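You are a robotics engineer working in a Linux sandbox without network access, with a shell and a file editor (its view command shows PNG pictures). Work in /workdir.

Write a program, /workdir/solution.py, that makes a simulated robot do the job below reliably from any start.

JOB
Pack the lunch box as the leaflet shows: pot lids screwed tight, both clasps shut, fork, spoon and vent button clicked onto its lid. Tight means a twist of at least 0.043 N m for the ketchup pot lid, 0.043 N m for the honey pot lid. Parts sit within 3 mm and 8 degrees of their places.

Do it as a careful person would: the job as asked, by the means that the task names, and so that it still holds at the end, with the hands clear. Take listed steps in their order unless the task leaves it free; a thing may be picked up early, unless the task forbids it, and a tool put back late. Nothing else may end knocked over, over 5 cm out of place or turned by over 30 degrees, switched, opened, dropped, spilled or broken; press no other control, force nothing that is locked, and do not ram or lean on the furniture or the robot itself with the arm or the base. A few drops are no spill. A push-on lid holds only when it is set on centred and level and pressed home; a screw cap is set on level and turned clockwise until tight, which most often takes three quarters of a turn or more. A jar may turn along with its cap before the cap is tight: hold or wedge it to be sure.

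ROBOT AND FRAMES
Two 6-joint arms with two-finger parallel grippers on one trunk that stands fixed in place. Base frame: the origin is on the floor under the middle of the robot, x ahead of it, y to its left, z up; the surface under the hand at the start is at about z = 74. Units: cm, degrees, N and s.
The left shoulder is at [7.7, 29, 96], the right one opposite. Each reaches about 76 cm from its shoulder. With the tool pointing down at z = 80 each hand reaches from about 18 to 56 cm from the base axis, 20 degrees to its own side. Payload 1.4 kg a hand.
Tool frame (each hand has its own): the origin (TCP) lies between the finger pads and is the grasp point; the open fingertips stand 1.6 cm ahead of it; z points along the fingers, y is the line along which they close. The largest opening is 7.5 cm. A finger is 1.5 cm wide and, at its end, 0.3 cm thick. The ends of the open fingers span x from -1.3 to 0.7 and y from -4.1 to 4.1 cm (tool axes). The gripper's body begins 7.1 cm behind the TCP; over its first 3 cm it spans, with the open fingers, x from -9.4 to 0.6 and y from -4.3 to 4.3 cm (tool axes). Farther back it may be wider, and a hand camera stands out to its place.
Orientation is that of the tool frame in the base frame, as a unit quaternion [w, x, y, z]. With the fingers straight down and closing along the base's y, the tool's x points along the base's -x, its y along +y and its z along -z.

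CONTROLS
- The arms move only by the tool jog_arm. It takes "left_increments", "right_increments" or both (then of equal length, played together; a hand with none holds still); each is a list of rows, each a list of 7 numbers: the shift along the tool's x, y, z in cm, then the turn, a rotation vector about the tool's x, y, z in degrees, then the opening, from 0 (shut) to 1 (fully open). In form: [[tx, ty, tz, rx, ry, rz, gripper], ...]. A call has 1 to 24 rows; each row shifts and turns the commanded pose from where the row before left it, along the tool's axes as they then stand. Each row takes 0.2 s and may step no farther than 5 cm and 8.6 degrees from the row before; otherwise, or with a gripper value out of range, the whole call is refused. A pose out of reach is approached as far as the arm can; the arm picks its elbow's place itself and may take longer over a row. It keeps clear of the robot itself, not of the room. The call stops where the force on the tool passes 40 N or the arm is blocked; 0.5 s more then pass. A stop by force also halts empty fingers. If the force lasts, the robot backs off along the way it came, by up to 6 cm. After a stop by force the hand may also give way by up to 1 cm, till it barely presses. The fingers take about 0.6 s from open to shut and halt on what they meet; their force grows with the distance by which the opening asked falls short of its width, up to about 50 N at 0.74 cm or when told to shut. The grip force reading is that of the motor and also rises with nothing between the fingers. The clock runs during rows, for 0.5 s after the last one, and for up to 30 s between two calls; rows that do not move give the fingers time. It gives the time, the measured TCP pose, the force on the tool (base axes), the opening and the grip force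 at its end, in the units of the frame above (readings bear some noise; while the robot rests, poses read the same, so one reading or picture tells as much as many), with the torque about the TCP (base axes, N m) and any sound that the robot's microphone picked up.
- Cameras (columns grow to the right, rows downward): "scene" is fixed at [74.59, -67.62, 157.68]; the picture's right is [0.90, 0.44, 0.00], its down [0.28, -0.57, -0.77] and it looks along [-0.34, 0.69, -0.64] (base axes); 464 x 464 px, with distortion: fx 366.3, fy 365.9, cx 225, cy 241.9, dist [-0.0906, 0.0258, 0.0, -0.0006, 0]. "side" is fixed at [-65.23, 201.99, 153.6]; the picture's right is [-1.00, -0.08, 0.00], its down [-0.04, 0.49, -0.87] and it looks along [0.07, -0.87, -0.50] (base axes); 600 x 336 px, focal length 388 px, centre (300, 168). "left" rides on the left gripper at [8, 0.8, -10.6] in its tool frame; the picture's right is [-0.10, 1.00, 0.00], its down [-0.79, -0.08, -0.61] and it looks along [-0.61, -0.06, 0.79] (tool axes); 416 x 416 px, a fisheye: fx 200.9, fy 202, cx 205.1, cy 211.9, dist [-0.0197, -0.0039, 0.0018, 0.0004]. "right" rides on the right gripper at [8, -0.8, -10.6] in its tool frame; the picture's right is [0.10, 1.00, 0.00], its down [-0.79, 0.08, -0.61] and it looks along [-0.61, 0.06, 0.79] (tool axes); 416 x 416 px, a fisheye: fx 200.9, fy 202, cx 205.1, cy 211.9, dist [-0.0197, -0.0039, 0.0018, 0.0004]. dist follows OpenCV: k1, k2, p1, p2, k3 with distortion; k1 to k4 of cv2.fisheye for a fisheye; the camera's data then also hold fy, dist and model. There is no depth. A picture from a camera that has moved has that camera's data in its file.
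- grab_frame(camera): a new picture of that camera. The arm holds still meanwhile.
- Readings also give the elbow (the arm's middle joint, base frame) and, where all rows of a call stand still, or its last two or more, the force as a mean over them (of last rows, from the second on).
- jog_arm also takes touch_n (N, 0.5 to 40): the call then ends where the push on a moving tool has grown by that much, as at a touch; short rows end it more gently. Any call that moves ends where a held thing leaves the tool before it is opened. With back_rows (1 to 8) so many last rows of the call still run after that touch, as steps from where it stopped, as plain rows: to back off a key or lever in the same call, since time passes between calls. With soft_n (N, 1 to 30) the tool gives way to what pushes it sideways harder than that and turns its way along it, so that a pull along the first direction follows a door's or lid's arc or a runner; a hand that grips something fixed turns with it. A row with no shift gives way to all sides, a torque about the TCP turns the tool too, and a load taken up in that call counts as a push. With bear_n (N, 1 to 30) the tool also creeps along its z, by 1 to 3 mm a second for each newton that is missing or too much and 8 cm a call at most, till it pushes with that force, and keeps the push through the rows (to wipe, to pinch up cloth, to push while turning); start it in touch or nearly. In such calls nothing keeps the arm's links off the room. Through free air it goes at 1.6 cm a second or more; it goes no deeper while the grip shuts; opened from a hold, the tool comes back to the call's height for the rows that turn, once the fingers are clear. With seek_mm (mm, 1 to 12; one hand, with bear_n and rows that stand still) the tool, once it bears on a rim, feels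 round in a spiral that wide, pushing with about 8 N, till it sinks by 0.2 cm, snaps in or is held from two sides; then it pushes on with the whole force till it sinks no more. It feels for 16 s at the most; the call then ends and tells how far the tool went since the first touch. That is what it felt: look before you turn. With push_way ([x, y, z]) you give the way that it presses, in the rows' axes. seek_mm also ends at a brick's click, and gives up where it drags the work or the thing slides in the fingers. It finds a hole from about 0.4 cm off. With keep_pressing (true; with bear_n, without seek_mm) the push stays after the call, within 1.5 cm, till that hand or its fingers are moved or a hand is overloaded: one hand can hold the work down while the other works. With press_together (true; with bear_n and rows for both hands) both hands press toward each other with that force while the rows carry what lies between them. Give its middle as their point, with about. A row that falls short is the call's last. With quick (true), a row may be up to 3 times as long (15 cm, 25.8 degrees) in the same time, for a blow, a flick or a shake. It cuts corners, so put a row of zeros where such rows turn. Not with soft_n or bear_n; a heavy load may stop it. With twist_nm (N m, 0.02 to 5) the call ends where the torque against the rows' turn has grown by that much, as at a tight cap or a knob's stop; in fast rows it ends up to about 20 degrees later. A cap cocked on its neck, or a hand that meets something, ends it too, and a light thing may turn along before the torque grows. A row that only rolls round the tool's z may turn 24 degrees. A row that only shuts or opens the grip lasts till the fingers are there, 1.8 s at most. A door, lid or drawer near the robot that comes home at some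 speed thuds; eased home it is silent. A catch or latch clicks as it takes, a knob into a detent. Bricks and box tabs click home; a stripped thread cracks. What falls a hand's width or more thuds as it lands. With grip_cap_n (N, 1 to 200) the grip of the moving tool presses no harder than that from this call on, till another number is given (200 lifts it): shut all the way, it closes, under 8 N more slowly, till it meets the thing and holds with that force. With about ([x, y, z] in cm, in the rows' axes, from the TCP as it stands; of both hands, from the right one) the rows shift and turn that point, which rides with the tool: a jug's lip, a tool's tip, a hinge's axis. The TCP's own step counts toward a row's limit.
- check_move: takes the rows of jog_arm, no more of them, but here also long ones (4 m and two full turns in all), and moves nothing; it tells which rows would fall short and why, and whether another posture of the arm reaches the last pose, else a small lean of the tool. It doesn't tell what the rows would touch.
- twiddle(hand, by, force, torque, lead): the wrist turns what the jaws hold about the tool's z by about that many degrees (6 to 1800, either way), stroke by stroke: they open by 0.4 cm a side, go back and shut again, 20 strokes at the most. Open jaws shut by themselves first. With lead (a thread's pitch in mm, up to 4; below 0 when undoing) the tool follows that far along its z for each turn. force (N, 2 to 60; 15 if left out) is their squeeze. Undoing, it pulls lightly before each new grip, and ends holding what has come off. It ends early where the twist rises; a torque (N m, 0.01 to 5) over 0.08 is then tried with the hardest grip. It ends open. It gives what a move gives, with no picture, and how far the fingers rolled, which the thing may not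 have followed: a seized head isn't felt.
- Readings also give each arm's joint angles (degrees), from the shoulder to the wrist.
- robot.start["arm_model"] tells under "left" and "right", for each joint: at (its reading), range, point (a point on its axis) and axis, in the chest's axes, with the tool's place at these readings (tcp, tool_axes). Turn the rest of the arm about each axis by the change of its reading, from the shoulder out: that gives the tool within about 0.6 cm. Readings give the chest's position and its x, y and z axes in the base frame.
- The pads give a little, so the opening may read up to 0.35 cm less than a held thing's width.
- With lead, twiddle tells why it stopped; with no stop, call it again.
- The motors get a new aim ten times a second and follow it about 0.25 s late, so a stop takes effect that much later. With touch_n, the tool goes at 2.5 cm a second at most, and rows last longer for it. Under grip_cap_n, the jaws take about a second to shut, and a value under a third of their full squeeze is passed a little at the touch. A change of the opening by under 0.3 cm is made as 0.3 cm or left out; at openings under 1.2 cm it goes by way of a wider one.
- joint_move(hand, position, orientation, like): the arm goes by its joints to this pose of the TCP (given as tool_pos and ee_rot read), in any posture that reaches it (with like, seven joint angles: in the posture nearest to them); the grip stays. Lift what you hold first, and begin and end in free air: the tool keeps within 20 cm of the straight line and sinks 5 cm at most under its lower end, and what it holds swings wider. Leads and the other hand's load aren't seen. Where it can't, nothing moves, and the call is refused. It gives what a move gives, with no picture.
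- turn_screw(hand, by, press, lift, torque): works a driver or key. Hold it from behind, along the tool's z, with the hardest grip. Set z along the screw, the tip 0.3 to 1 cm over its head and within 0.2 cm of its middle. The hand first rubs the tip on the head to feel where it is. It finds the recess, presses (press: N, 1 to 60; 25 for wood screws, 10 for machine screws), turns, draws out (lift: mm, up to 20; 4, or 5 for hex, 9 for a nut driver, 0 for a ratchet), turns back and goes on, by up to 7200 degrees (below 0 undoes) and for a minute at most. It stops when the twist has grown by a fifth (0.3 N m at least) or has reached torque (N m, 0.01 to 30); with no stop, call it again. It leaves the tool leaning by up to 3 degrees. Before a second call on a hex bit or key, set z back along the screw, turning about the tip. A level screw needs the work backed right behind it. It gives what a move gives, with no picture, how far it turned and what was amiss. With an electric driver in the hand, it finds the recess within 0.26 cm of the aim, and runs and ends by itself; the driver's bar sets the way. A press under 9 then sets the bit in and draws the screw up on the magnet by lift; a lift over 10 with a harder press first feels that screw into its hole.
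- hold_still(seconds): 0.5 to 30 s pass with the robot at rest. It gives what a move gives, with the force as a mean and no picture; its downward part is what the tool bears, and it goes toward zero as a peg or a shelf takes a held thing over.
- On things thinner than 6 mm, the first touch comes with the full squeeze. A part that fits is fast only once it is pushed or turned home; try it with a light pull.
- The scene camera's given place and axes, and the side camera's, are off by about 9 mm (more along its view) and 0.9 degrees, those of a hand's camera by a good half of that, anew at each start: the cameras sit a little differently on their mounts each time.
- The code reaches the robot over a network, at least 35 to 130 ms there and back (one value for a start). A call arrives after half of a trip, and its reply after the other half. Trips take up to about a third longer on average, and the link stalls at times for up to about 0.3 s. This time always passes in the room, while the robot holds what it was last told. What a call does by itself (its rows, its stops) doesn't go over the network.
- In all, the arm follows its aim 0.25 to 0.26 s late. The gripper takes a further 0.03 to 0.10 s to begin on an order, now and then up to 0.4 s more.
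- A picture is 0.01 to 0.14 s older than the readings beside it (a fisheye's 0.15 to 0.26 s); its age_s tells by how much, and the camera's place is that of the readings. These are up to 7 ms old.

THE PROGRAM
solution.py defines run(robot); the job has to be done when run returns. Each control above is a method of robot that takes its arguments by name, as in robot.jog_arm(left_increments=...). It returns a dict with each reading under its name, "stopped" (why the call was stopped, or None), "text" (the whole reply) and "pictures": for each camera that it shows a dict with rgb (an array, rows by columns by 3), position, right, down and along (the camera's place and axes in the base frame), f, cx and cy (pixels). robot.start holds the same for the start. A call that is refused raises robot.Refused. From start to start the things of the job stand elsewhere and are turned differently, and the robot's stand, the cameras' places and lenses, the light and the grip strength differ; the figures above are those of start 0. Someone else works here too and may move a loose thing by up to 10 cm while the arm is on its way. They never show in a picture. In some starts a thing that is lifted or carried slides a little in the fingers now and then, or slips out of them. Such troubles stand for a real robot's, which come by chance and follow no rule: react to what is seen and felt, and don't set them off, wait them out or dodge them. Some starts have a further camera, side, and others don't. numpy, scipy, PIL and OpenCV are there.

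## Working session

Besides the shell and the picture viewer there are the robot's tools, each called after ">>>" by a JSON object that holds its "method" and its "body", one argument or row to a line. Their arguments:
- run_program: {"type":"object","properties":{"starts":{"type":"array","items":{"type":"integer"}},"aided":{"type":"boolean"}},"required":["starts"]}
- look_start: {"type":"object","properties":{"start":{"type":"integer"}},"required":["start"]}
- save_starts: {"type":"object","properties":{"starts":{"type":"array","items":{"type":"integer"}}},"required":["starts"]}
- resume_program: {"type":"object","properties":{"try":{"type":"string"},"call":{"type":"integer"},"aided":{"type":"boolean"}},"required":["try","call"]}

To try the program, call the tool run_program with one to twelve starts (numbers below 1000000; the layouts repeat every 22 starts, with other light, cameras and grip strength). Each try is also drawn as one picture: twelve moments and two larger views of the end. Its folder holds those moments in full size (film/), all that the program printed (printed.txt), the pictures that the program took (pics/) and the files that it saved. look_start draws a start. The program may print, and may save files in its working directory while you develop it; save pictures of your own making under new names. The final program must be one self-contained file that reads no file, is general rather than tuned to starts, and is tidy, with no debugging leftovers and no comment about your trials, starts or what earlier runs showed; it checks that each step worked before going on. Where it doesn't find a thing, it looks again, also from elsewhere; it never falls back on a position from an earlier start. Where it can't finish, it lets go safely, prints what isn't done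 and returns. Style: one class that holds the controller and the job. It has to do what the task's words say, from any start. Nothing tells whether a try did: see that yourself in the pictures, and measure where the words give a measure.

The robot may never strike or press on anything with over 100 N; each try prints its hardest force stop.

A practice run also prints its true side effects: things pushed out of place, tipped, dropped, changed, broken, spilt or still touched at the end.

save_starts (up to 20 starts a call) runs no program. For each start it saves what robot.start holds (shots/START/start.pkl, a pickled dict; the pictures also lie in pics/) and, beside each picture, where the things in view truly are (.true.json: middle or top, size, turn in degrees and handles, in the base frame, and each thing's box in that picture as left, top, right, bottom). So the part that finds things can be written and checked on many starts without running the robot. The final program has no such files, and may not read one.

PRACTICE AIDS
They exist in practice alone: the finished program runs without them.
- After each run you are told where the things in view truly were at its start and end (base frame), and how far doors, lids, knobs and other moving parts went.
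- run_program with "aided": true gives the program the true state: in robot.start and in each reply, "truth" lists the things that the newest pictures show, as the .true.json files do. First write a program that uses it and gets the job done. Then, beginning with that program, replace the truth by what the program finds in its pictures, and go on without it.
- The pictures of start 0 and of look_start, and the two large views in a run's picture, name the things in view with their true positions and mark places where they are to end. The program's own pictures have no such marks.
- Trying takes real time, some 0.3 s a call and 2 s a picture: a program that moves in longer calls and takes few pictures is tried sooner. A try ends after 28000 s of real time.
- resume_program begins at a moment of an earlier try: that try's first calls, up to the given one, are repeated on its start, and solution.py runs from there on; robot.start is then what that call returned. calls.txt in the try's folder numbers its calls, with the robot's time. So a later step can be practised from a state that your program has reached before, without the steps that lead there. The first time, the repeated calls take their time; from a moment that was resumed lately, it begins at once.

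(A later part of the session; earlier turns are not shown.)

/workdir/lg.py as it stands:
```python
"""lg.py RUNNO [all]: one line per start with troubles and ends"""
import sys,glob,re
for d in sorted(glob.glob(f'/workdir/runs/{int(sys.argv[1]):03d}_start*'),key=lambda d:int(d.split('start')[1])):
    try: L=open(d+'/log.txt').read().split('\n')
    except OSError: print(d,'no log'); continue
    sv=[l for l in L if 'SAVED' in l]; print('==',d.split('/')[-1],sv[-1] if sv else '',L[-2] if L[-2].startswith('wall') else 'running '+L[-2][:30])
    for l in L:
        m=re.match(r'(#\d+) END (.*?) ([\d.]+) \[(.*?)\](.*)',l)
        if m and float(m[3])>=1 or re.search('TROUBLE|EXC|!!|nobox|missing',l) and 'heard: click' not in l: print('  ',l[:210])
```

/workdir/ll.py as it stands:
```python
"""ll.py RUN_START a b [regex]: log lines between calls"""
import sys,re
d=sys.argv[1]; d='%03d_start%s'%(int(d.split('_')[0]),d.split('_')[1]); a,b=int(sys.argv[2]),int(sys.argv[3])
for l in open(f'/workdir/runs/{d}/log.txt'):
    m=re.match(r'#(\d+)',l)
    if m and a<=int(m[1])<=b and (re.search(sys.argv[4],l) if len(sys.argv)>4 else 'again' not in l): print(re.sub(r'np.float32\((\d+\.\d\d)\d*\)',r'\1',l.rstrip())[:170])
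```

>>> {"method": "run_program", "body": {
  "starts": [24,31,32,33,34,35,36,37],
  "aided": true
}}

```text
start 24: the program ran to its end; ended at 1599 s after 996 calls; force stops 0; side effects: none; picture: runs/053_start24/film.png
truly, at the start (base frame, cm): lunch box middle [59.4, -14.5, 77.6], turned -90.0 degrees; divider middle [59.7, -34.8, 77.5], turned -90.0 degrees; divider middle [59.7, -39.2, 77.5], turned -90.0 degrees; ice pack middle [67.8, -45.4, 75.5], turned 77.0 degrees; egg bread finger middle [42.7, -39.8, 75.6], turned -87.0 degrees; egg bread finger middle [38.1, -49.5, 75.6], turned -82.0 degrees; pink snack cup middle [38.4, -23.5, 76.1], turned 117.0 degrees; purple snack cup middle [33.4, -31.4, 75.9], turned -177.0 degrees; cherry tomato middle [47.4, -32.9, 76.2], turned -90.0 degrees; round cheese middle [52.7, -29.6, 75.8], turned -98.0 degrees; ketchup pot middle [37.6, 15.7, 76.5], turned 65.0 degrees; honey pot middle [34.7, 0.1, 76.5], turned -83.0 degrees; lunch box lid middle [56.6, 16.8, 76.2], turned 83.0 degrees; ketchup pot lid middle [41.7, 7.4, 75.4], turned 59.0 degrees; honey pot lid middle [36.0, 23.8, 75.0], turned -149.0 degrees; lunch fork middle [47.2, -6.4, 75.3], turned -90.0 degrees
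truly, at the end (base frame, cm): lunch box middle [50.4, -13.6, 77.6], turned -75.0 degrees; divider middle [49.3, -9.8, 77.4], turned -75.0 degrees; divider middle [51.4, -17.3, 77.4], turned -75.0 degrees; ice pack middle [48.4, -6.0, 75.9], turned 105.0 degrees; egg bread finger middle [48.3, -6.1, 79.0], turned -73.0 degrees; pink snack cup middle [54.0, -12.7, 76.5], turned 31.0 degrees; cherry tomato middle [53.9, -12.7, 77.0], turned 25.0 degrees; ketchup pot middle [55.9, -20.2, 76.9], turned 158.0 degrees; honey pot middle [48.9, -22.0, 76.9], turned 12.0 degrees; lunch box lid middle [46.9, -12.5, 81.8], turned -90.0 degrees; ketchup pot lid middle [55.9, -20.2, 78.3], turned -172.0 degrees; honey pot lid middle [48.9, -22.0, 78.3], turned -62.0 degrees; lunch fork middle [40.5, -44.2, 75.3], turned 179.0 degrees; lunch spoon middle [48.8, -45.7, 75.3], turned 59.0 degrees; vent button middle [32.6, -11.0, 74.7], turned 1.0 degrees; right lunch box clasp middle [54.0, -27.0, 78.5], turned to 100.0 degrees (shut 0.0, open 100.0)
truly, parts that move: right lunch box clasp turns from 0 (shut) to 100 (open) degrees: 100 at the start, 100 to 100 on the way, 100 at the end
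Trying again: the bread is not where it was.
Trying again: the box lid is not in its place.
Trying again: the box lid is not in its place.
Trying again: the box is not where it was.
Trying again: the box is not where it was.
Trying again: the box is not where it was.
Trying again: the box is not where it was.
Not done: box lid, vent button, spoon, fork, clasps

start 31: the program ran to its end; ended at 1562 s after 1016 calls; force stops 0; side effects: none; picture: runs/053_start31/film.png
truly, at the start (base frame, cm): lunch box middle [52.1, -9.6, 77.6], turned 93.0 degrees; divider middle [49.4, -28.4, 77.5], turned -90.0 degrees; divider middle [49.3, -32.8, 77.5], turned -90.0 degrees; ice pack middle [34.2, -48.5, 74.7], turned -91.0 degrees; egg bread finger middle [49.2, -39.9, 75.6], turned 66.0 degrees; egg bread finger middle [27.7, -39.3, 75.6], turned 89.0 degrees; pink snack cup middle [26.2, -15.3, 76.1], turned 138.0 degrees; purple snack cup middle [28.2, -32.1, 76.1], turned 91.0 degrees; cherry tomato middle [37.1, -26.6, 76.2], turned -90.0 degrees; round cheese middle [32.4, -5.4, 75.8], turned 91.0 degrees; ketchup pot middle [26.3, -2.3, 76.5], turned -9.0 degrees; honey pot middle [22.0, 13.9, 76.1], turned -74.0 degrees; lunch box lid middle [48.0, 24.4, 76.2], turned 72.0 degrees; ketchup pot lid middle [29.8, 13.6, 75.4], turned -92.0 degrees; honey pot lid middle [24.7, 25.2, 75.4], turned -30.0 degrees; lunch fork middle [36.7, -0.1, 75.3], turned -90.0 degrees
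truly, at the end (base frame, cm): lunch box middle [40.1, -4.6, 77.6], turned 113.0 degrees; divider middle [41.7, -8.1, 77.4], turned -67.0 degrees; divider middle [38.5, -1.0, 77.4], turned -67.0 degrees; ice pack middle [42.9, -11.6, 75.9], turned -67.0 degrees; egg bread finger middle [42.9, -11.8, 77.4], turned 112.0 degrees; egg bread finger middle [43.2, -11.7, 79.0], turned 114.0 degrees; pink snack cup middle [36.7, -6.0, 76.5], turned 131.0 degrees; purple snack cup middle [43.3, -3.2, 76.5], turned 140.0 degrees; cherry tomato middle [36.1, -5.7, 77.0], turned -133.0 degrees; round cheese middle [43.5, -3.1, 76.6], turned 23.0 degrees; ketchup pot middle [33.7, 1.2, 76.9], turned -54.0 degrees; honey pot middle [40.3, 4.0, 76.9], turned -10.0 degrees; lunch box lid middle [40.0, -4.6, 81.4], turned 113.0 degrees; ketchup pot lid middle [33.7, 1.2, 78.3], turned 127.0 degrees; honey pot lid middle [40.3, 4.0, 78.3], turned 64.0 degrees; lunch fork middle [36.0, -6.3, 81.6], turned 113.0 degrees
Trying again: the purple cup is not where it was.
Trying again: the tomato is not in its place.
Trying again: the tomato is out of reach.
May not sit exactly in place: tomato
The lunch box is packed.

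start 32: the program ran to its end; ended at 1738 s after 1090 calls; force stops 0; side effects: none; picture: runs/053_start32/film.png
truly, at the start (base frame, cm): lunch box middle [54.7, -7.2, 77.6], turned -73.0 degrees; divider middle [54.0, -34.3, 77.5], turned -90.0 degrees; divider middle [54.0, -38.7, 77.5], turned -90.0 degrees; ice pack middle [50.0, -49.7, 75.5], turned 126.0 degrees; egg bread finger middle [37.0, -39.5, 75.6], turned -87.0 degrees; egg bread finger middle [33.7, -45.7, 75.6], turned -77.0 degrees; pink snack cup middle [27.6, -21.3, 75.9], turned -158.0 degrees; purple snack cup middle [30.6, -32.3, 76.1], turned -85.0 degrees; cherry tomato middle [41.7, -32.5, 76.2], turned -90.0 degrees; round cheese middle [35.3, 0.6, 75.8], turned -36.0 degrees; ketchup pot middle [27.4, 1.9, 76.2], turned -32.0 degrees; honey pot middle [31.0, 24.4, 76.1], turned 81.0 degrees; lunch box lid middle [51.2, 23.1, 76.1], turned -38.0 degrees; ketchup pot lid middle [27.9, 9.7, 75.2], turned 38.0 degrees; honey pot lid middle [32.7, 17.0, 75.4], turned -90.0 degrees; lunch fork middle [41.3, -6.0, 75.3], turned -90.0 degrees
truly, at the end (base frame, cm): lunch box middle [40.9, -5.0, 77.6], turned -93.0 degrees; divider middle [41.2, -1.0, 77.4], turned -93.0 degrees; divider middle [40.7, -8.9, 77.4], turned -93.0 degrees; ice pack middle [41.3, 2.6, 75.9], turned 87.0 degrees; egg bread finger middle [41.1, 2.8, 79.0], turned -93.0 degrees; egg bread finger middle [41.5, 2.9, 77.4], turned -92.0 degrees; pink snack cup middle [45.1, -4.8, 76.5], turned 117.0 degrees; purple snack cup middle [37.6, -5.1, 76.5], turned -58.0 degrees; ketchup pot middle [44.1, -12.9, 76.9], turned 89.0 degrees; honey pot middle [36.9, -12.6, 76.9], turned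 -106.0 degrees; lunch box lid middle [40.9, -5.0, 81.4], turned -93.0 degrees; ketchup pot lid middle [44.1, -12.9, 78.3], turned -175.0 degrees; lunch fork middle [45.3, -5.3, 81.6], turned -93.0 degrees; lunch spoon middle [36.5, -4.8, 81.6], turned -93.0 degrees; vent button middle [41.3, 2.9, 81.7], turned -60.0 degrees; right lunch box clasp middle [40.3, -17.1, 80.3], turned to -0.0 degrees (shut 0.0, open 100.0)
truly, parts that move: right lunch box clasp turns from 0 (shut) to 100 (open) degrees: -0 at the start, -0 to -0 on the way, -0 at the end
Trying again: the ice pack is out of reach.
Trying again: the fingers missed the pink cup.
Trying again: the fingers missed the pink cup.
Trying again: the pink cup is out of reach.
Trying again: a clasp is still open.
May not sit exactly in place: cheese
The lunch box is packed.

start 33: the program ran to its end; ended at 1897 s after 1231 calls; force stops 0; side effects: none; picture: runs/053_start33/film.png
truly, at the start (base frame, cm): lunch box middle [54.4, -4.2, 77.6], turned -89.0 degrees; divider middle [55.2, -24.5, 77.5], turned -89.0 degrees; divider middle [55.3, -28.9, 77.5], turned -89.0 degrees; ice pack middle [59.1, -38.1, 75.5], turned -59.0 degrees; egg bread finger middle [38.3, -30.0, 75.6], turned -86.0 degrees; egg bread finger middle [33.1, -39.0, 75.6], turned -172.0 degrees; pink snack cup middle [35.0, -13.0, 76.1], turned -89.0 degrees; purple snack cup middle [30.9, -23.3, 76.1], turned -97.0 degrees; cherry tomato middle [42.9, -22.9, 76.2], turned -89.0 degrees; round cheese middle [47.7, -36.1, 75.8], turned 79.0 degrees; ketchup pot middle [35.4, 2.6, 76.5], turned -75.0 degrees; honey pot middle [34.2, 11.0, 76.5], turned -89.0 degrees; lunch box lid middle [50.1,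 32.1, 76.2], turned 49.0 degrees; ketchup pot lid middle [33.3, 19.0, 75.4], turned -89.0 degrees; honey pot lid middle [31.7, 33.2, 75.1], turned 40.0 degrees; lunch fork middle [42.1, 3.6, 75.3], turned -89.0 degrees
truly, at the end (base frame, cm): lunch box middle [40.0, -5.3, 77.6], turned -93.0 degrees; divider middle [39.9, -9.3, 77.4], turned -93.0 degrees; divider middle [40.2, -1.5, 77.4], turned -93.0 degrees; ice pack middle [40.0, 2.6, 75.9], turned -92.0 degrees; egg bread finger middle [39.5, 2.7, 79.0], turned -90.0 degrees; egg bread finger middle [39.4, 2.6, 77.4], turned -90.0 degrees; pink snack cup middle [43.7, -5.4, 76.5], turned -118.0 degrees; purple snack cup middle [36.4, -5.1, 76.5], turned -114.0 degrees; cherry tomato middle [44.2, -5.8, 77.0], turned 14.0 degrees; round cheese middle [36.5, -5.0, 76.6], turned 106.0 degrees; ketchup pot middle [43.2, -13.3, 76.9], turned 141.0 degrees; honey pot middle [34.5, -12.2, 77.6], turned 130.0 degrees; lunch box lid middle [39.9, -5.3, 81.4], turned -93.0 degrees; ketchup pot lid middle [43.2, -13.3, 78.3], turned 139.0 degrees; honey pot lid middle [38.8, -12.2, 76.3], turned -174.0 degrees; lunch fork middle [44.3, -5.6, 81.6], turned -93.0 degrees
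Trying again: the tomato is not where it was.
Trying again: the honey pot lid has slipped out of the fingers.
Trying again: the fingers do not get down beside the honey pot lid.
Trying again: the honey pot lid has slipped out of the fingers.
Trying again: the honey pot lid is not in its place.
May not sit exactly in place: honey pot lid
The lunch box is packed.

start 34: the program ran to its end; ended at 2551 s after 1806 calls; force stops 0; side effects: none; picture: runs/053_start34/film.png
truly, at the start (base frame, cm): lunch box middle [51.5, -4.9, 77.6], turned -87.0 degrees; divider middle [49.1, -24.3, 77.5], turned -91.0 degrees; divider middle [49.1, -28.7, 77.5], turned -91.0 degrees; ice pack middle [40.9, -38.6, 75.5], turned -175.0 degrees; egg bread finger middle [32.0, -29.2, 75.6], turned -88.0 degrees; egg bread finger middle [52.2, -37.7, 75.6], turned -126.0 degrees; pink snack cup middle [29.3, -12.2, 76.1], turned -91.0 degrees; purple snack cup middle [29.2, -21.0, 76.1], turned -91.0 degrees; cherry tomato middle [36.9, -22.3, 76.2], turned -91.0 degrees; round cheese middle [22.3, -23.0, 75.4], turned -107.0 degrees; ketchup pot middle [22.9, 5.4, 76.2], turned -78.0 degrees; honey pot middle [22.9, -4.5, 76.2], turned -85.0 degrees; lunch box lid middle [45.9, 24.6, 76.2], turned -1.0 degrees; ketchup pot lid middle [29.5, 15.4, 75.4], turned 75.0 degrees; honey pot lid middle [26.9, 29.6, 75.4], turned -136.0 degrees; lunch fork middle [36.9, 4.2, 75.3], turned -91.0 degrees
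truly, at the end (base frame, cm): lunch box middle [41.9, -2.2, 77.6], turned -67.0 degrees; divider middle [43.5, -5.8, 77.4], turned -67.0 degrees; divider middle [40.5, 1.4, 77.4], turned -67.0 degrees; ice pack middle [39.1, 4.9, 75.9], turned -67.0 degrees; egg bread finger middle [38.8, 4.9, 77.4], turned -66.0 degrees; egg bread finger middle [38.9, 5.0, 79.0], turned -67.0 degrees; pink snack cup middle [45.1, -0.8, 76.5], turned -111.0 degrees; purple snack cup middle [38.7, -3.5, 76.5], turned -87.0 degrees; cherry tomato middle [45.2, -0.7, 77.0], turned 99.0 degrees; round cheese middle [38.7, -3.5, 76.6], turned -82.0 degrees; ketchup pot middle [48.3, -7.7, 76.9], turned 48.0 degrees; honey pot middle [41.6, -10.7, 76.9], turned 143.0 degrees; lunch box lid middle [45.9, 24.6, 76.2], turned -1.0 degrees; ketchup pot lid middle [29.7, 16.3, 75.4], turned 84.0 degrees; honey pot lid middle [41.6, -10.7, 78.3], turned 71.0 degrees; lunch fork middle [28.6, -2.7, 75.3], turned -61.0 degrees
Trying again: the fingers missed the cheese.
Trying again: the ketchup pot is out of reach.
Trying again: the ketchup pot has slipped out of the fingers.
Trying again: the ketchup pot lid does not go into its place.
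Trying again: the ketchup pot lid does not go into its place.
Trying again: the ketchup pot lid does not go into its place.
Trying again: the ketchup pot lid does not go into its place.
Trying again: the ketchup pot lid does not go into its place.
Trying again: the ketchup pot lid does not go into its place.
Not done: ketchup pot lid, box lid, vent button, spoon, fork, clasps

start 35: the program ran to its end; ended at 1565 s after 1004 calls; force stops 0; side effects: none; picture: runs/053_start35/film.png
truly, at the start (base frame, cm): lunch box middle [51.7, 1.5, 77.6], turned -80.0 degrees; divider middle [49.0, -14.3, 77.5], turned -90.0 degrees; divider middle [49.0, -18.7, 77.5], turned -90.0 degrees; ice pack middle [44.9, -28.2, 75.5], turned -156.0 degrees; egg bread finger middle [27.4, -22.6, 75.6], turned 127.0 degrees; egg bread finger middle [26.2, -30.5, 75.6], turned -89.0 degrees; pink snack cup middle [24.3, -11.9, 76.1], turned -140.0 degrees; purple snack cup middle [59.4, -30.4, 75.7], turned 85.0 degrees; cherry tomato middle [36.7, -12.5, 76.2], turned -90.0 degrees; round cheese middle [24.2, 4.7, 75.8], turned -44.0 degrees; ketchup pot middle [28.5, 14.0, 76.5], turned -90.0 degrees; honey pot middle [41.8, 23.7, 76.5], turned -5.0 degrees; lunch box lid middle [46.3, 41.1, 76.2], turned 101.0 degrees; ketchup pot lid middle [22.1, 29.9, 75.1], turned -61.0 degrees; honey pot lid middle [28.3, 40.7, 75.4], turned 19.0 degrees; lunch fork middle [36.3, 14.0, 75.3], turned -90.0 degrees
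truly, at the end (base frame, cm): lunch box middle [39.9, 2.1, 77.6], turned -68.0 degrees; divider middle [41.3, -1.6, 77.4], turned -68.0 degrees; divider middle [38.4, 5.7, 77.4], turned -68.0 degrees; ice pack middle [36.9, 9.3, 75.9], turned -68.0 degrees; honey pot middle [39.5, -6.5, 76.9], turned 94.0 degrees; lunch box lid middle [39.9, 2.1, 81.4], turned -67.0 degrees; honey pot lid middle [39.5, -6.5, 78.3], turned 101.0 degrees; lunch fork middle [43.9, 3.7, 81.6], turned -68.0 degrees; lunch spoon middle [35.8, 0.4, 81.6], turned -67.0 degrees; vent button middle [36.8, 9.4, 81.7], turned 34.0 degrees; left lunch box clasp middle [35.3, 13.3, 80.3], turned to -0.0 degrees (shut 0.0, open 100.0); red napkin middle [45.6, -47.2, 75.6], its own corners [[41.7, -50.0, 74.1], [36.1, -43.5, 74.1], [43.7, -37.6, 75.0], [56.6, -56.2, 74.1]], 27% lying open; egg bread half middle [28.0, -66.5, 74.8], turned -86.0 degrees; egg bread half middle [36.8, -66.5, 74.8], turned -93.0 degrees; right lunch box clasp middle [44.4, -9.2, 80.3], turned to -0.0 degrees (shut 0.0, open 100.0); divider stand middle [49.0, -16.5, 75.7], turned -90.0 degrees
truly, parts that move: right lunch box clasp turns from 0 (shut) to 100 (open) degrees: -0 at the start, -0 to -0 on the way, -0 at the end; left lunch box clasp turns from 0 (shut) to 100 (open) degrees: -0 at the start, -0 to -0 on the way, -0 at the end
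Trying again: the fingers do not get down beside the vent button.
Trying again: the fingers do not get down beside the vent button.
The lunch box is packed.

start 36: the program ran to its end; ended at 1242 s after 737 calls; force stops 0; side effects: lunch bread0 broken; picture: runs/053_start36/film.png
truly, at the start (base frame, cm): lunch box middle [55.2, 3.2, 77.6], turned -90.0 degrees; divider middle [55.9, -17.1, 77.5], turned -90.0 degrees; divider middle [55.9, -21.5, 77.5], turned -90.0 degrees; ice pack middle [59.6, -31.4, 75.5], turned 70.0 degrees; egg bread finger middle [40.1, -22.7, 75.6], turned 74.0 degrees; egg bread finger middle [29.8, -33.2, 75.3], turned 21.0 degrees; pink snack cup middle [33.2, -11.0, 76.1], turned 2.0 degrees; purple snack cup middle [29.4, -19.0, 75.9], turned -75.0 degrees; cherry tomato middle [43.5, -15.4, 76.2], turned -90.0 degrees; round cheese middle [57.3, 20.0, 75.8], turned -79.0 degrees; ketchup pot middle [28.5, 29.4, 76.1], turned 132.0 degrees; honey pot middle [28.6, -2.1, 76.1], turned -165.0 degrees; lunch box lid middle [51.5, 31.7, 76.2], turned 0.0 degrees; ketchup pot lid middle [28.5, 21.6, 75.1], turned -53.0 degrees; honey pot lid middle [33.5, 40.2, 75.3], turned -117.0 degrees; lunch fork middle [42.9, 11.1, 75.3], turned -90.0 degrees
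truly, at the end (base frame, cm): lunch box middle [42.9, 0.6, 77.6], turned -67.0 degrees; divider middle [44.4, -3.0, 77.4], turned -67.0 degrees; divider middle [41.3, 4.1, 77.4], turned -67.0 degrees; egg bread finger middle [39.8, 7.8, 79.0], turned 113.0 degrees; pink snack cup middle [46.2, 1.9, 76.5], turned 85.0 degrees; round cheese middle [39.8, -0.7, 76.6], turned -110.0 degrees; ketchup pot middle [49.2, -5.1, 76.9], turned 174.0 degrees; honey pot middle [42.6, -7.9, 76.9], turned -47.0 degrees; lunch box lid middle [42.8, 0.5, 81.4], turned -67.0 degrees; ketchup pot lid middle [49.2, -5.1, 78.3], turned 53.0 degrees; honey pot lid middle [42.6, -7.9, 78.3], turned -18.0 degrees; lunch fork middle [46.9, 2.3, 81.6], turned -66.0 degrees; lunch spoon middle [38.8, -1.2, 81.6], turned -67.0 degrees; vent button middle [39.7, 7.9, 81.7], turned -128.0 degrees; left lunch box clasp middle [38.1, 11.7, 80.3], turned to -0.0 degrees (shut 0.0, open 100.0); red napkin middle [50.6, -52.2, 75.6], its own corners [[46.7, -55.0, 74.1], [41.1, -48.5, 74.1], [48.7, -42.6, 75.0], [61.6, -61.2, 74.1]], 27% lying open
truly, parts that move: left lunch box clasp turns from 0 (shut) to 100 (open) degrees: -0 at the start, -0 to -0 on the way, -0 at the end
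Trying again: the pictures of the box do not agree.
The lunch box is packed.

start 37: the program ran to its end; ended at 1348 s after 815 calls; force stops 0; side effects: none; picture: runs/053_start37/film.png
truly, at the start (base frame, cm): lunch box middle [55.4, -4.0, 77.6], turned -88.0 degrees; divider middle [56.6, -24.3, 77.5], turned -88.0 degrees; divider middle [56.8, -28.7, 77.5], turned -88.0 degrees; ice pack middle [63.8, -41.9, 75.3], turned -98.0 degrees; egg bread finger middle [39.8, -30.1, 75.6], turned -85.0 degrees; egg bread finger middle [37.1, -40.3, 75.6], turned -74.0 degrees; pink snack cup middle [33.9, -2.9, 76.1], turned 91.0 degrees; purple snack cup middle [31.1, -18.9, 76.1], turned -93.0 degrees; cherry tomato middle [44.3, -22.9, 76.2], turned -88.0 degrees; round cheese middle [25.8, -10.5, 75.0], turned -65.0 degrees; ketchup pot middle [31.2, 33.8, 76.1], turned -20.0 degrees; honey pot middle [34.2, 4.1, 76.5], turned -152.0 degrees; lunch box lid middle [55.2, 30.1, 76.2], turned 94.0 degrees; ketchup pot lid middle [39.7, 13.8, 75.4], turned 113.0 degrees; honey pot lid middle [38.2, 26.2, 75.4], turned -95.0 degrees; lunch fork middle [43.0, 3.5, 75.3], turned -88.0 degrees
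truly, at the end (base frame, cm): lunch box middle [40.5, 1.0, 77.6], turned -91.0 degrees; divider middle [40.3, -2.8, 77.4], turned -91.0 degrees; divider middle [40.5, 5.0, 77.4], turned -91.0 degrees; ice pack middle [40.6, 8.5, 75.9], turned -92.0 degrees; egg bread finger middle [40.6, 8.9, 77.4], turned -90.0 degrees; egg bread finger middle [40.6, 8.8, 79.0], turned -91.0 degrees; pink snack cup middle [44.0, 0.9, 76.5], turned 35.0 degrees; cherry tomato middle [44.1, 0.8, 77.0], turned -58.0 degrees; honey pot middle [36.7, -6.6, 76.9], turned 20.0 degrees; lunch box lid middle [40.4, 1.1, 81.4], turned -92.0 degrees; ketchup pot lid middle [43.9, -6.8, 78.3], turned -56.0 degrees; honey pot lid middle [36.7, -6.6, 78.3], turned 66.0 degrees; lunch fork middle [44.8, 1.0, 81.6], turned -91.0 degrees; lunch spoon middle [36.0, 1.2, 81.6], turned -92.0 degrees; vent button middle [40.7, 9.1, 81.7], turned 114.0 degrees; left lunch box clasp middle [40.8, 13.1, 80.3], turned to -0.0 degrees (shut 0.0, open 100.0)
truly, parts that move: left lunch box clasp turns from 0 (shut) to 100 (open) degrees: -0 at the start, -0 to -0 on the way, -0 at the end
The lunch box is packed.
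```

```bash
cd /workdir; python3 lg.py 53 | cut -c1-200; python3 t_end.py 53 v | cut -c1-150
```

```text
== 053_start24 #996 SAVED box lid wall 2153 cpu 109 mem 430
   #279 TROUBLE the bread is not where it was locate:1670 < approach:1766 < pick:1775 < fetch:1884 < put:1908
   #759 nobox (np.float32(0.020317249), np.float32(3.2304425))
   #759 nobox (np.float32(0.1050869), np.float32(14.6070795))
   #759 END box lid 1.94 [0.21 -.00 .37 .20 -.51 -.06] [-1.97 -3.10 5.60 -15.0 .00]
   #762 TROUBLE the box lid is not in its place confirm:1693 < locate:1660 < approach:1766 < pick:1775 < fetch:1884
   #809 missing box lid [49.9 -13.8 80.3]
   #811 TROUBLE the box lid is not in its place confirm:1693 < locate:1660 < approach:1766 < pick:1775 < fetch:1884
   #858 nobox (np.float32(0.4213718), np.float32(98.601))
   #858 nobox (np.float32(0.42831233), np.float32(98.08353))
   #858 nobox (np.float32(0.42830324), np.float32(98.08144))
   #858 TROUBLE the box is not where it was seen_box:1706 < look_again:1295 < attempt:2218
   #904 nobox (np.float32(0.4277791), np.float32(107.80034))
   #904 nobox (np.float32(0.4284305), np.float32(107.964485))
   #904 nobox (np.float32(0.4283048), np.float32(107.93281))
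   #904 TROUBLE the box is not where it was seen_box:1706 < look_again:1295 < attempt:2218
   #950 nobox (np.float32(0.43564838), np.float32(112.83293))
   #950 nobox (np.float32(0.43046442), np.float32(111.49028))
   #950 nobox (np.float32(0.43380266), np.float32(112.35489))
   #950 TROUBLE the box is not where it was seen_box:1706 < look_again:1295 < attempt:2218
   #996 nobox (np.float32(0.40150264), np.float32(91.5426))
   #996 nobox (np.float32(0.4142419), np.float32(93.20443))
   #996 nobox (np.float32(0.41330713), np.float32(92.9941))
   #996 TROUBLE the box is not where it was seen_box:1706 < look_again:1295 < attempt:2218
== 053_start31 #1014 SAVED end wall 2347 cpu 93 mem 269
   #346 TROUBLE the purple cup is not where it was locate:1670 < approach:1766 < pick:1775 < fetch:1884 < put:1908
   #516 !! [] stopped in row 3 (right hand): the held thing left the tool; the commanded pose is now the measured one
   #522 TROUBLE the tomato is not in its place confirm:1693 < put:1920 < pack:1899 < attempt:2219
   #569 missing tomato [36.9 -6.16 75.6]
   #573 TROUBLE the tomato is out of reach allowed_plan:1751 < approach:1757 < pick:1775 < fetch:1884 < put:1908
== 053_start32 #1089 SAVED end wall 2575 cpu 100 mem 269
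   #256 END ice pack 1.05 [0.23 .01 .14 .33 -.55 -.16] [-7.50 -.03 .40 -180.0 .00]
   #261 TROUBLE the ice pack is out of reach allowed_plan:1751 < approach:1757 < pick:1775 < fetch:1884 < put:1908
   #449 END pink cup 1.23 [-.09 .25 .10 .58 -.85 1.37] [-.07 3.80 .40 -136.0 .00]
   #469 TROUBLE the fingers missed the pink cup pick:1790 < set_aside:1835 < fetch:1883 < put:1908 < pack:1899
   #530 TROUBLE the fingers missed the pink cup pick:1790 < set_aside:1835 < fetch:1883 < put:1908 < pack:1899
   #581 TROUBLE the pink cup is out of reach allowed_plan:1751 < approach:1757 < pick:1775 < set_aside:1835 < fetch:1883
   #660 END cheese 1.66 [0.15 .42 .13 .28 .67 -2.51] [0.05 -3.10 .80 71.0 .00]
   #692 END tomato 1.03 [-.15 .23 .02 .16 -.23 -.25] [-.17 3.90 .80 104.0 .00]
   #882 nobox (np.float32(0.23566763), np.float32(72.114296))
   #882 END ketchup pot lid 1.17 [0.22 -.17 .44 .59 6.97 .13] [7.72 3.61 2.90 -82.0 .00]
   #935 TROUBLE a clasp is still open shut_clasps:2187 < attempt:2219
== 053_start33 #1229 SAVED end wall 2879 cpu 109 mem 269
   #439 TROUBLE the tomato is not where it was locate:1670 < approach:1766 < pick:1775 < fetch:1884 < put:1908
   #667 TROUBLE the honey pot lid has slipped out of the fingers lose:927 < send:908 < screw:2080 < put:1914 < pack:1899
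   #717 missing honey pot lid [36.2 -13.2 77.6]
   #737 TROUBLE the fingers do not get down beside the honey pot lid pick:1784 < fetch:1884 < put:1908 < pack:1899 < attempt:2219
   #785 nobox (np.float32(0.018634066), np.float32(3.1677911))
   #802 TROUBLE the honey pot lid has slipped out of the fingers lose:927 < send:908 < go:972 < lift:1802 < fetch:1885
   #851 missing honey pot lid [35.6 -13.9 81.0]
   #883 nobox (np.float32(0.05071341), np.float32(11.664084))
   #924 nobox (np.float32(0.11765132), np.float32(24.706778))
   #924 TROUBLE the honey pot lid is not in its place confirm:1693 < put:1920 < pack:1899 < attempt:2219
   #972 missing honey pot lid [32.8 -14.1 77.7]
== 053_start34 #1792 SAVED ketchup pot lid wall 3410 cpu 107 mem 271
   #302 END bread 1.02 [-.06 .22 .14 -2.82 .51 1.04] [-7.75 -.08 1.80 1.00 .00] [-7.94 .22 3.40 .00 .00]
   #405 !! ['left hand out of reach, approached as far as the arm can: row 4 (row 4: the arm would meet the other arm; short by 0.4 cm and 0.0 degrees)'] 
   #406 !! ['left hand out of reach, approached as far as the arm can: row 1 (row 1: the arm would meet the other arm; short by 1.7 cm and 6.0 degrees)'] 
   #407 !! ['left hand out of reach, approached as far as the arm can: row 1 (row 1: the arm would meet the other arm; short by 1.7 cm and 6.0 degrees)'] 
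   #408 !! ['left hand out of reach, approached as far as the arm can: row 1 (row 1: the arm would meet the other arm; short by 1.7 cm and 6.0 degrees)'] 
   #409 !! ['left hand out of reach, approached as far as the arm can: row 1 (row 1: the arm would meet the other arm; short by 1.7 cm and 6.0 degrees)'] 
   #410 !! ['left hand out of reach, approached as far as the arm can: row 1 (row 1: the arm would meet the other arm; short by 1.6 cm and 6.0 degrees)'] 
   #411 !! ['left hand out of reach, approached as far as the arm can: row 1 (row 1: the arm would meet the other arm; short by 1.6 cm and 6.0 degrees)'] 
   #412 !! ['left hand out of reach, approached as far as the arm can: row 1 (row 1: the arm would meet the other arm; short by 1.7 cm and 6.0 degrees)'] 
   #413 !! ['left hand out of reach, approached as far as the arm can: row 1 (row 1: the arm would meet the other arm; short by 1.7 cm and 6.0 degrees)'] 
   #414 !! ['left hand out of reach, approached as far as the arm can: row 1 (row 1: the arm would meet the other arm; short by 1.7 cm and 6.0 degrees)'] 
   #415 !! ['left hand out of reach, approached as far as the arm can: row 1 (row 1: the arm would meet the other arm; short by 1.6 cm and 6.0 degrees)'] 
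   #418 TROUBLE the fingers missed the cheese pick:1790 < fetch:1884 < put:1908 < pack:1899 < attempt:2219
   #538 END tomato 1.04 [0.11 -.26 .03 -.14 .07 -.92] [0.05 3.45 .80 61.0 .00]
   #616 TROUBLE the ketchup pot is out of reach allowed_plan:1751 < approach:1757 < pick:1775 < fetch:1884 < put:1908
   #648 !! [] stopped in row 12 (right hand): the held thing left the tool; the commanded pose is now the measured one
   #648 TROUBLE the ketchup pot has slipped out of the fingers lose:927 < send:908 < go:972 < glide:977 < travel:1648
   #916 TROUBLE the ketchup pot lid does not go into its place insert:2057 < screw:2066 < put:1914 < pack:1899 < attempt:2219
   #1087 TROUBLE the ketchup pot lid does not go into its place insert:2057 < screw:2066 < put:1914 < pack:1899 < attempt:2219
   #1268 TROUBLE the ketchup pot lid does not go into its place insert:2057 < screw:2066 < put:1914 < pack:1899 < attempt:2219
   #1427 TROUBLE the ketchup pot lid does not go into its place insert:2057 < screw:2066 < put:1914 < pack:1899 < attempt:2219
   #1627 TROUBLE the ketchup pot lid does not go into its place insert:2057 < screw:2066 < put:1914 < pack:1899 < attempt:2219
   #1792 TROUBLE the ketchup pot lid does not go into its place insert:2057 < screw:2066 < put:1914 < pack:1899 < attempt:2219
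== 053_start35 #1003 SAVED end wall 2294 cpu 90 mem 270
   #378 END purple cup 1.36 [0.14 .26 .12 -.26 .01 1.08] [0.14 -3.40 .40 -63.0 .00]
   #782 TROUBLE the fingers do not get down beside the vent button pick:1784 < fetch:1884 < put:1908 < pack:1899 < attempt:2219
   #851 TROUBLE the fingers do not get down beside the vent button pick:1784 < fetch:1884 < put:1908 < pack:1899 < attempt:2219
== 053_start36 #736 SAVED end wall 1811 cpu 79 mem 271
   #39 TROUBLE the pictures of the box do not agree survey:1270 < attempt:2219
== 053_start37 #814 SAVED end wall 2079 cpu 90 mem 270
   #303 END ice pack 1.25 [0.27 .06 .09 .71 3.47 -.40] [-7.50 -.03 .40 .00 .00]
divider         n=16 true mean [ 0.   -0.04  0.  ] sd [0.04 0.07 0.  ] max 0.20 | est err mean [-0.01 -0.01  0.  ] sd [0.04 0.07 0.1 ]
      36#208 est [ 0.01 -0.16  0.17  0.28  0.04 -0.04] true [ 0.01 -0.2   0.  ] [0. 0.]
ice pack        n=8 true mean [0.11 0.02 0.  ] sd [0.14 0.11 0.  ] max 0.30 | est err mean [-0.02  0.03  0.13] sd [0.03 0.07 0.05]
      31#280 est [ 0.17  0.11  0.05  0.58 -1.49  0.4 ] true [0.17 0.2  0.  ] [-180.    0.]
      32#256 est [ 0.23  0.01  0.14  0.33 -0.55 -0.16] true [ 0.3  -0.03  0.  ] [-180.    0.]
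      34#239 est [ 0.17  0.12  0.14 -0.25  0.63  0.16] true [0.17 0.2  0.  ] [0. 0.]
      37#303 est [ 0.27  0.06  0.09  0.71  3.47 -0.4 ] true [ 0.3  -0.03  0.  ] [0. 0.]
bread           n=17 true mean [ 0.   -0.05 -0.03] sd [0.06 0.16 0.01] max 0.34 | est err mean [0.02 0.03 0.09] sd [0.04 0.08 0.06]
      31#319 est [ 0.03  0.19  0.06  0.95 -1.47 -1.51] true [-0.01  0.27 -0.02] [-1.  0.]
      32#341 est [-0.02 -0.2   0.09 -1.11  0.35  0.12] true [ 0.   -0.24 -0.04] [0. 0.]
      33#318 est [ 0.07 -0.15  0.17 -1.41  0.07 -0.52] true [ 0.1  -0.33 -0.02] [0. 0.]
      33#340 est [-0.02 -0.1   0.15 -1.4  -0.61  0.04] true [ 0.   -0.24 -0.04] [1. 0.]
      34#302 est [-0.06  0.22  0.14 -2.82  0.51  1.04] true [-0.14  0.22 -0.04] [0. 0.]
purple cup      n=9 true mean [0.02 0.02 0.  ] sd [0.05 0.11 0.  ] max 0.24 | est err mean [0.   0.01 0.08] sd [0.04 0.03 0.03]
      35#378 est [ 0.14  0.26  0.12 -0.26  0.01  1.08] true [0.14 0.2  0.  ] [-63.   0.]
pink cup        n=8 true mean [-0.01  0.04  0.  ] sd [0.07 0.09 0.  ] max 0.21 | est err mean [0.01 0.01 0.1 ] sd [0.04 0.05 0.04]
      32#449 est [-0.09  0.25  0.1   0.58 -0.85  1.37] true [-0.07  0.2   0.  ] [-136.    0.]
cheese          n=8 true mean [-0.04  0.09  0.  ] sd [0.1  0.19 0.  ] max 0.50 | est err mean [ 0.02 -0.02  0.13] sd [0.05 0.03 0.05]
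      32#660 est [ 0.15  0.42  0.13  0.28  0.67 -2.51] true [0.05 0.5  0.  ] [71.  0.]
      36#410 est [ 0.09  0.17  0.03  2.53 -0.32 -0.79] true [0.08 0.2  0.  ] [-43.   0.]
      37#443 est [-0.14 -0.11  0.15  0.26 -0.5   0.08] true [-0.24 -0.1   0.  ] [25.  0.]
tomato          n=8 true mean [0.01 0.01 0.  ] sd [0.09 0.14 0.  ] max 0.34 | est err mean [ 0.03 -0.04  0.08] sd [0.04 0.05 0.04]
      32#692 est [-0.15  0.23  0.02  0.16 -0.23 -0.25] true [-0.17  0.3   0.  ] [104.   0.]
honey pot       n=8 true mean [-0.02 -0.05  0.  ] sd [0.05 0.04 0.  ] max 0.16 | est err mean [-0.01  0.03 -0.  ] sd [0.04 0.04 0.1 ]
ketchup pot     n=8 true mean [-0.02 -0.08  0.  ] sd [0.04 0.12 0.  ] max 0.38 | est err mean [0.   0.04 0.09] sd [0.06 0.07 0.08]
      34#725 est [ 0.03 -0.2   0.29  6.68  0.74  0.93] true [-0.02 -0.38  0.  ] [114. 180.]
honey pot lid   n=7 true mean [-0.06 -0.01  0.  ] sd [0.02 0.08 0.  ] max 0.14 | est err mean [ 0.03 -0.01  0.09] sd [0.05 0.09 0.08]
ketchup pot lid n=7 true mean [-0.05 -0.    0.  ] sd [0.07 0.05 0.  ] max 0.15 | est err mean [ 0.06 -0.03  0.19] sd [0.12 0.12 0.11]
      31#862 est [ 0.01  0.13  0.15  0.34 -0.34 -0.22] true [ 0.1  -0.11  0.  ] [13.  0.]
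      32#882 est [ 0.22 -0.17  0.44  0.59  6.97  0.13] true [-0.08  0.01  0.  ] [-82.   0.]
box lid         n=7 true mean [-0.3  -0.46  0.11] sd [0.68 1.08 0.14] max 3.67 | est err mean [ 0.32  0.45 -0.04] sd [0.76 1.09 0.07]
      24#759 est [ 0.21 -0.    0.37  0.2  -0.51 -0.06] true [-1.97 -3.1   0.45] [-15.   0.]
      31#899 est [-0.04  0.14 -0.04 -0.34  0.42  0.33] true [-0.04 -0.09  0.05] [-1.  0.]
fork            n=6 true mean [-0.03 -0.07 -0.05] sd [0.05 0.05 0.  ] max 0.18 | est err mean [0.05 0.06 0.1 ] sd [0.04 0.04 0.04]
spoon           n=3 true mean [-0.03  0.02 -0.05] sd [0.05 0.   0.  ] max 0.10 | est err mean [ 0.01 -0.03 -0.01] sd [0.08 0.   0.04]
vent button     n=1 true mean [-0.05  0.03 -0.05] sd [0. 0. 0.] max 0.06 | est err mean [ 0.05 -0.01  0.04] sd [0. 0. 0.]
```

```bash
cd /workdir; for s in 24 31 32 33 34 35 36 37; do python3 ll.py 53_$s 0 400 'PLAN ice|anew|hangs|END ice|measure ice|put' | awk '/PLAN ice/{p=1} p{print} /END ice/{exit}' | cut -c1-110; done
```

```text
#203 PLAN ice pack right 4.33 35.00 1.50
#215 measure ice pack [-.01 .00 -.06 .08 .16 -.46] 0.97 0.30
#222 PLAN ice pack right 3.36 14.00 1.50
#234 measure ice pack [-.01 .01 -.08 -.53 .30 -.08] 0.97 0.28
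#238 measure ice pack [0.00 -.01 -.00 .16 -.04 .05] 0.93 0.16
#238 anew [-.03 .15 .19 .30 .19 -.10]
#244 hangs [0.03 .00 .02 -.05 .13 -.04]
#244 put [0.03 .00 .62 -.05 .13 -.04] 84.71 0
#249 END ice pack 0.35 [0.01 .08 .09 .08 .86 .12] [-7.80 .00 .40 -180.0 .00]
#228 PLAN ice pack right 0.65 0.00 1.50
#238 measure ice pack [-.03 .01 .06 -.15 1.18 -.19] 0.93 0.30
#243 measure ice pack [-.03 -.03 .01 .42 -.78 -.02] 0.86 0.36
#243 anew [-.06 -.36 .21 -1.35 .24 -.12]
#253 hangs [-.07 -.21 -.19 -.87 .18 -.08]
#259 hangs [-.04 -.09 -.17 -.61 .06 -.08]
#268 hangs [-.06 -.06 -.10 -.49 .10 -.06]
#275 hangs [-.03 -.02 -.06 -.38 -.04 -.02]
#275 put [-.03 -.02 .54 -.38 -.04 -.02] 77.72 0
#280 END ice pack 0.92 [0.17 .11 .05 .58 -1.49 .40] [-7.63 .20 .40 -180.0 .00]
#226 PLAN ice pack right 1.26 14.00 1.50
#238 measure ice pack [0.07 .02 -.13 -.58 -.23 -.28] 0.93 0.29
#242 measure ice pack [-.02 -.01 -.01 -.14 -.68 .09] 0.85 0.22
#242 anew [-.17 .21 .75 .85 .36 -.24]
#248 hangs [0.10 -.05 .14 -.04 -.52 -.26]
#251 hangs [0.04 .04 .15 .15 -.37 -.05]
#251 put [0.04 .04 .75 .15 -.37 -.05] 66.01 0
#256 END ice pack 1.05 [0.23 .01 .14 .33 -.55 -.16] [-7.50 -.03 .40 -180.0 .00]
#250 PLAN ice pack right 3.54 14.00 1.39
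#264 measure ice pack [0.01 -.00 -.10 .00 .12 .04] 0.89 0.31
#267 measure ice pack [-.02 -.01 -.03 -.04 -.53 .20] 0.83 0.23
#267 anew [-.17 .09 .35 1.07 .56 -.08]
#275 hangs [-.07 .05 .22 1.22 .10 -.04]
#278 hangs [0.03 -.03 .15 1.08 -.05 -.05]
#278 put [0.03 -.03 .75 1.08 -.05 -.05] 82.60 0
#283 END ice pack 0.31 [0.05 -.05 .15 .13 1.03 .21] [-7.70 -.13 .40 1.00 .00]
#205 PLAN ice pack right 0.90 7.00 1.50
#218 measure ice pack [0.11 -.01 .44 .06 -1.78 -.09] 0.89 0.22
#222 measure ice pack [-.00 -.00 .01 .21 -.73 .05] 0.87 0.16
#222 anew [-.06 -.08 .03 1.04 -.02 -.05]
#234 hangs [0.01 -.00 -.33 1.28 -.16 -.08]
#234 put [0.01 -.00 .27 1.28 -.16 -.08] 60.26 0
#239 END ice pack 0.95 [0.17 .12 .14 -.25 .63 .16] [-7.63 .20 .40 .00 .00]
#226 PLAN ice pack right 1.38 14.00 1.50
#237 measure ice pack [0.05 -.00 -.07 .52 .59 -.40] 0.95 0.20
#241 measure ice pack [-.03 -.01 -.03 -.18 -.26 .09] 0.95 0.28
#241 anew [-.08 .11 .57 .37 .47 -.35]
#258 hangs [-.03 .16 .36 .46 .46 -.07]
#264 hangs [-.02 .03 .31 .20 .50 -.05]
#264 put [-.02 .03 .91 .20 .50 -.05] 62.38 0
#269 END ice pack 0.45 [-.07 .02 .21 -.95 .38 .39] [-7.89 -.05 .40 .00 .00]
#241 PLAN ice pack right 2.78 14.00 1.50
#253 measure ice pack [0.13 -.00 -.09 .06 .35 .15] 0.93 0.34
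#257 measure ice pack [-.02 -.02 -.02 .04 -.58 .31] 0.80 0.28
#257 anew [-.13 .23 .31 1.21 .33 -.12]
#264 hangs [-.07 .12 .01 .99 .17 -.11]
#267 hangs [0.04 -.07 -.17 .71 -.03 -.14]
#270 hangs [-.04 .05 -.11 .95 .13 -.12]
#270 put [-.04 .05 .49 .95 .13 -.12] 66.92 0
#275 END ice pack 0.39 [-.06 .01 .19 .55 1.66 -.01] [-7.84 -.04 .40 -180.0 .00]
#264 PLAN ice pack right 3.28 35.00 1.50
#276 measure ice pack [-.02 -.01 -.05 .42 .02 .40] 0.99 0.31
#283 PLAN ice pack right 2.34 14.00 1.50
#293 measure ice pack [0.11 -.01 -.22 .57 -.20 -.19] 0.99 0.26
#296 measure ice pack [-.02 .00 -.01 -.51 -.74 .13] 0.95 0.19
#296 anew [0.09 .02 .10 .27 .78 -.05]
#298 hangs [0.07 .00 .01 .23 .85 -.04]
#298 put [0.07 .00 .61 .23 .85 -.04] 49.01 0
#303 END ice pack 1.25 [0.27 .06 .09 .71 3.47 -.40] [-7.50 -.03 .40 .00 .00]
```

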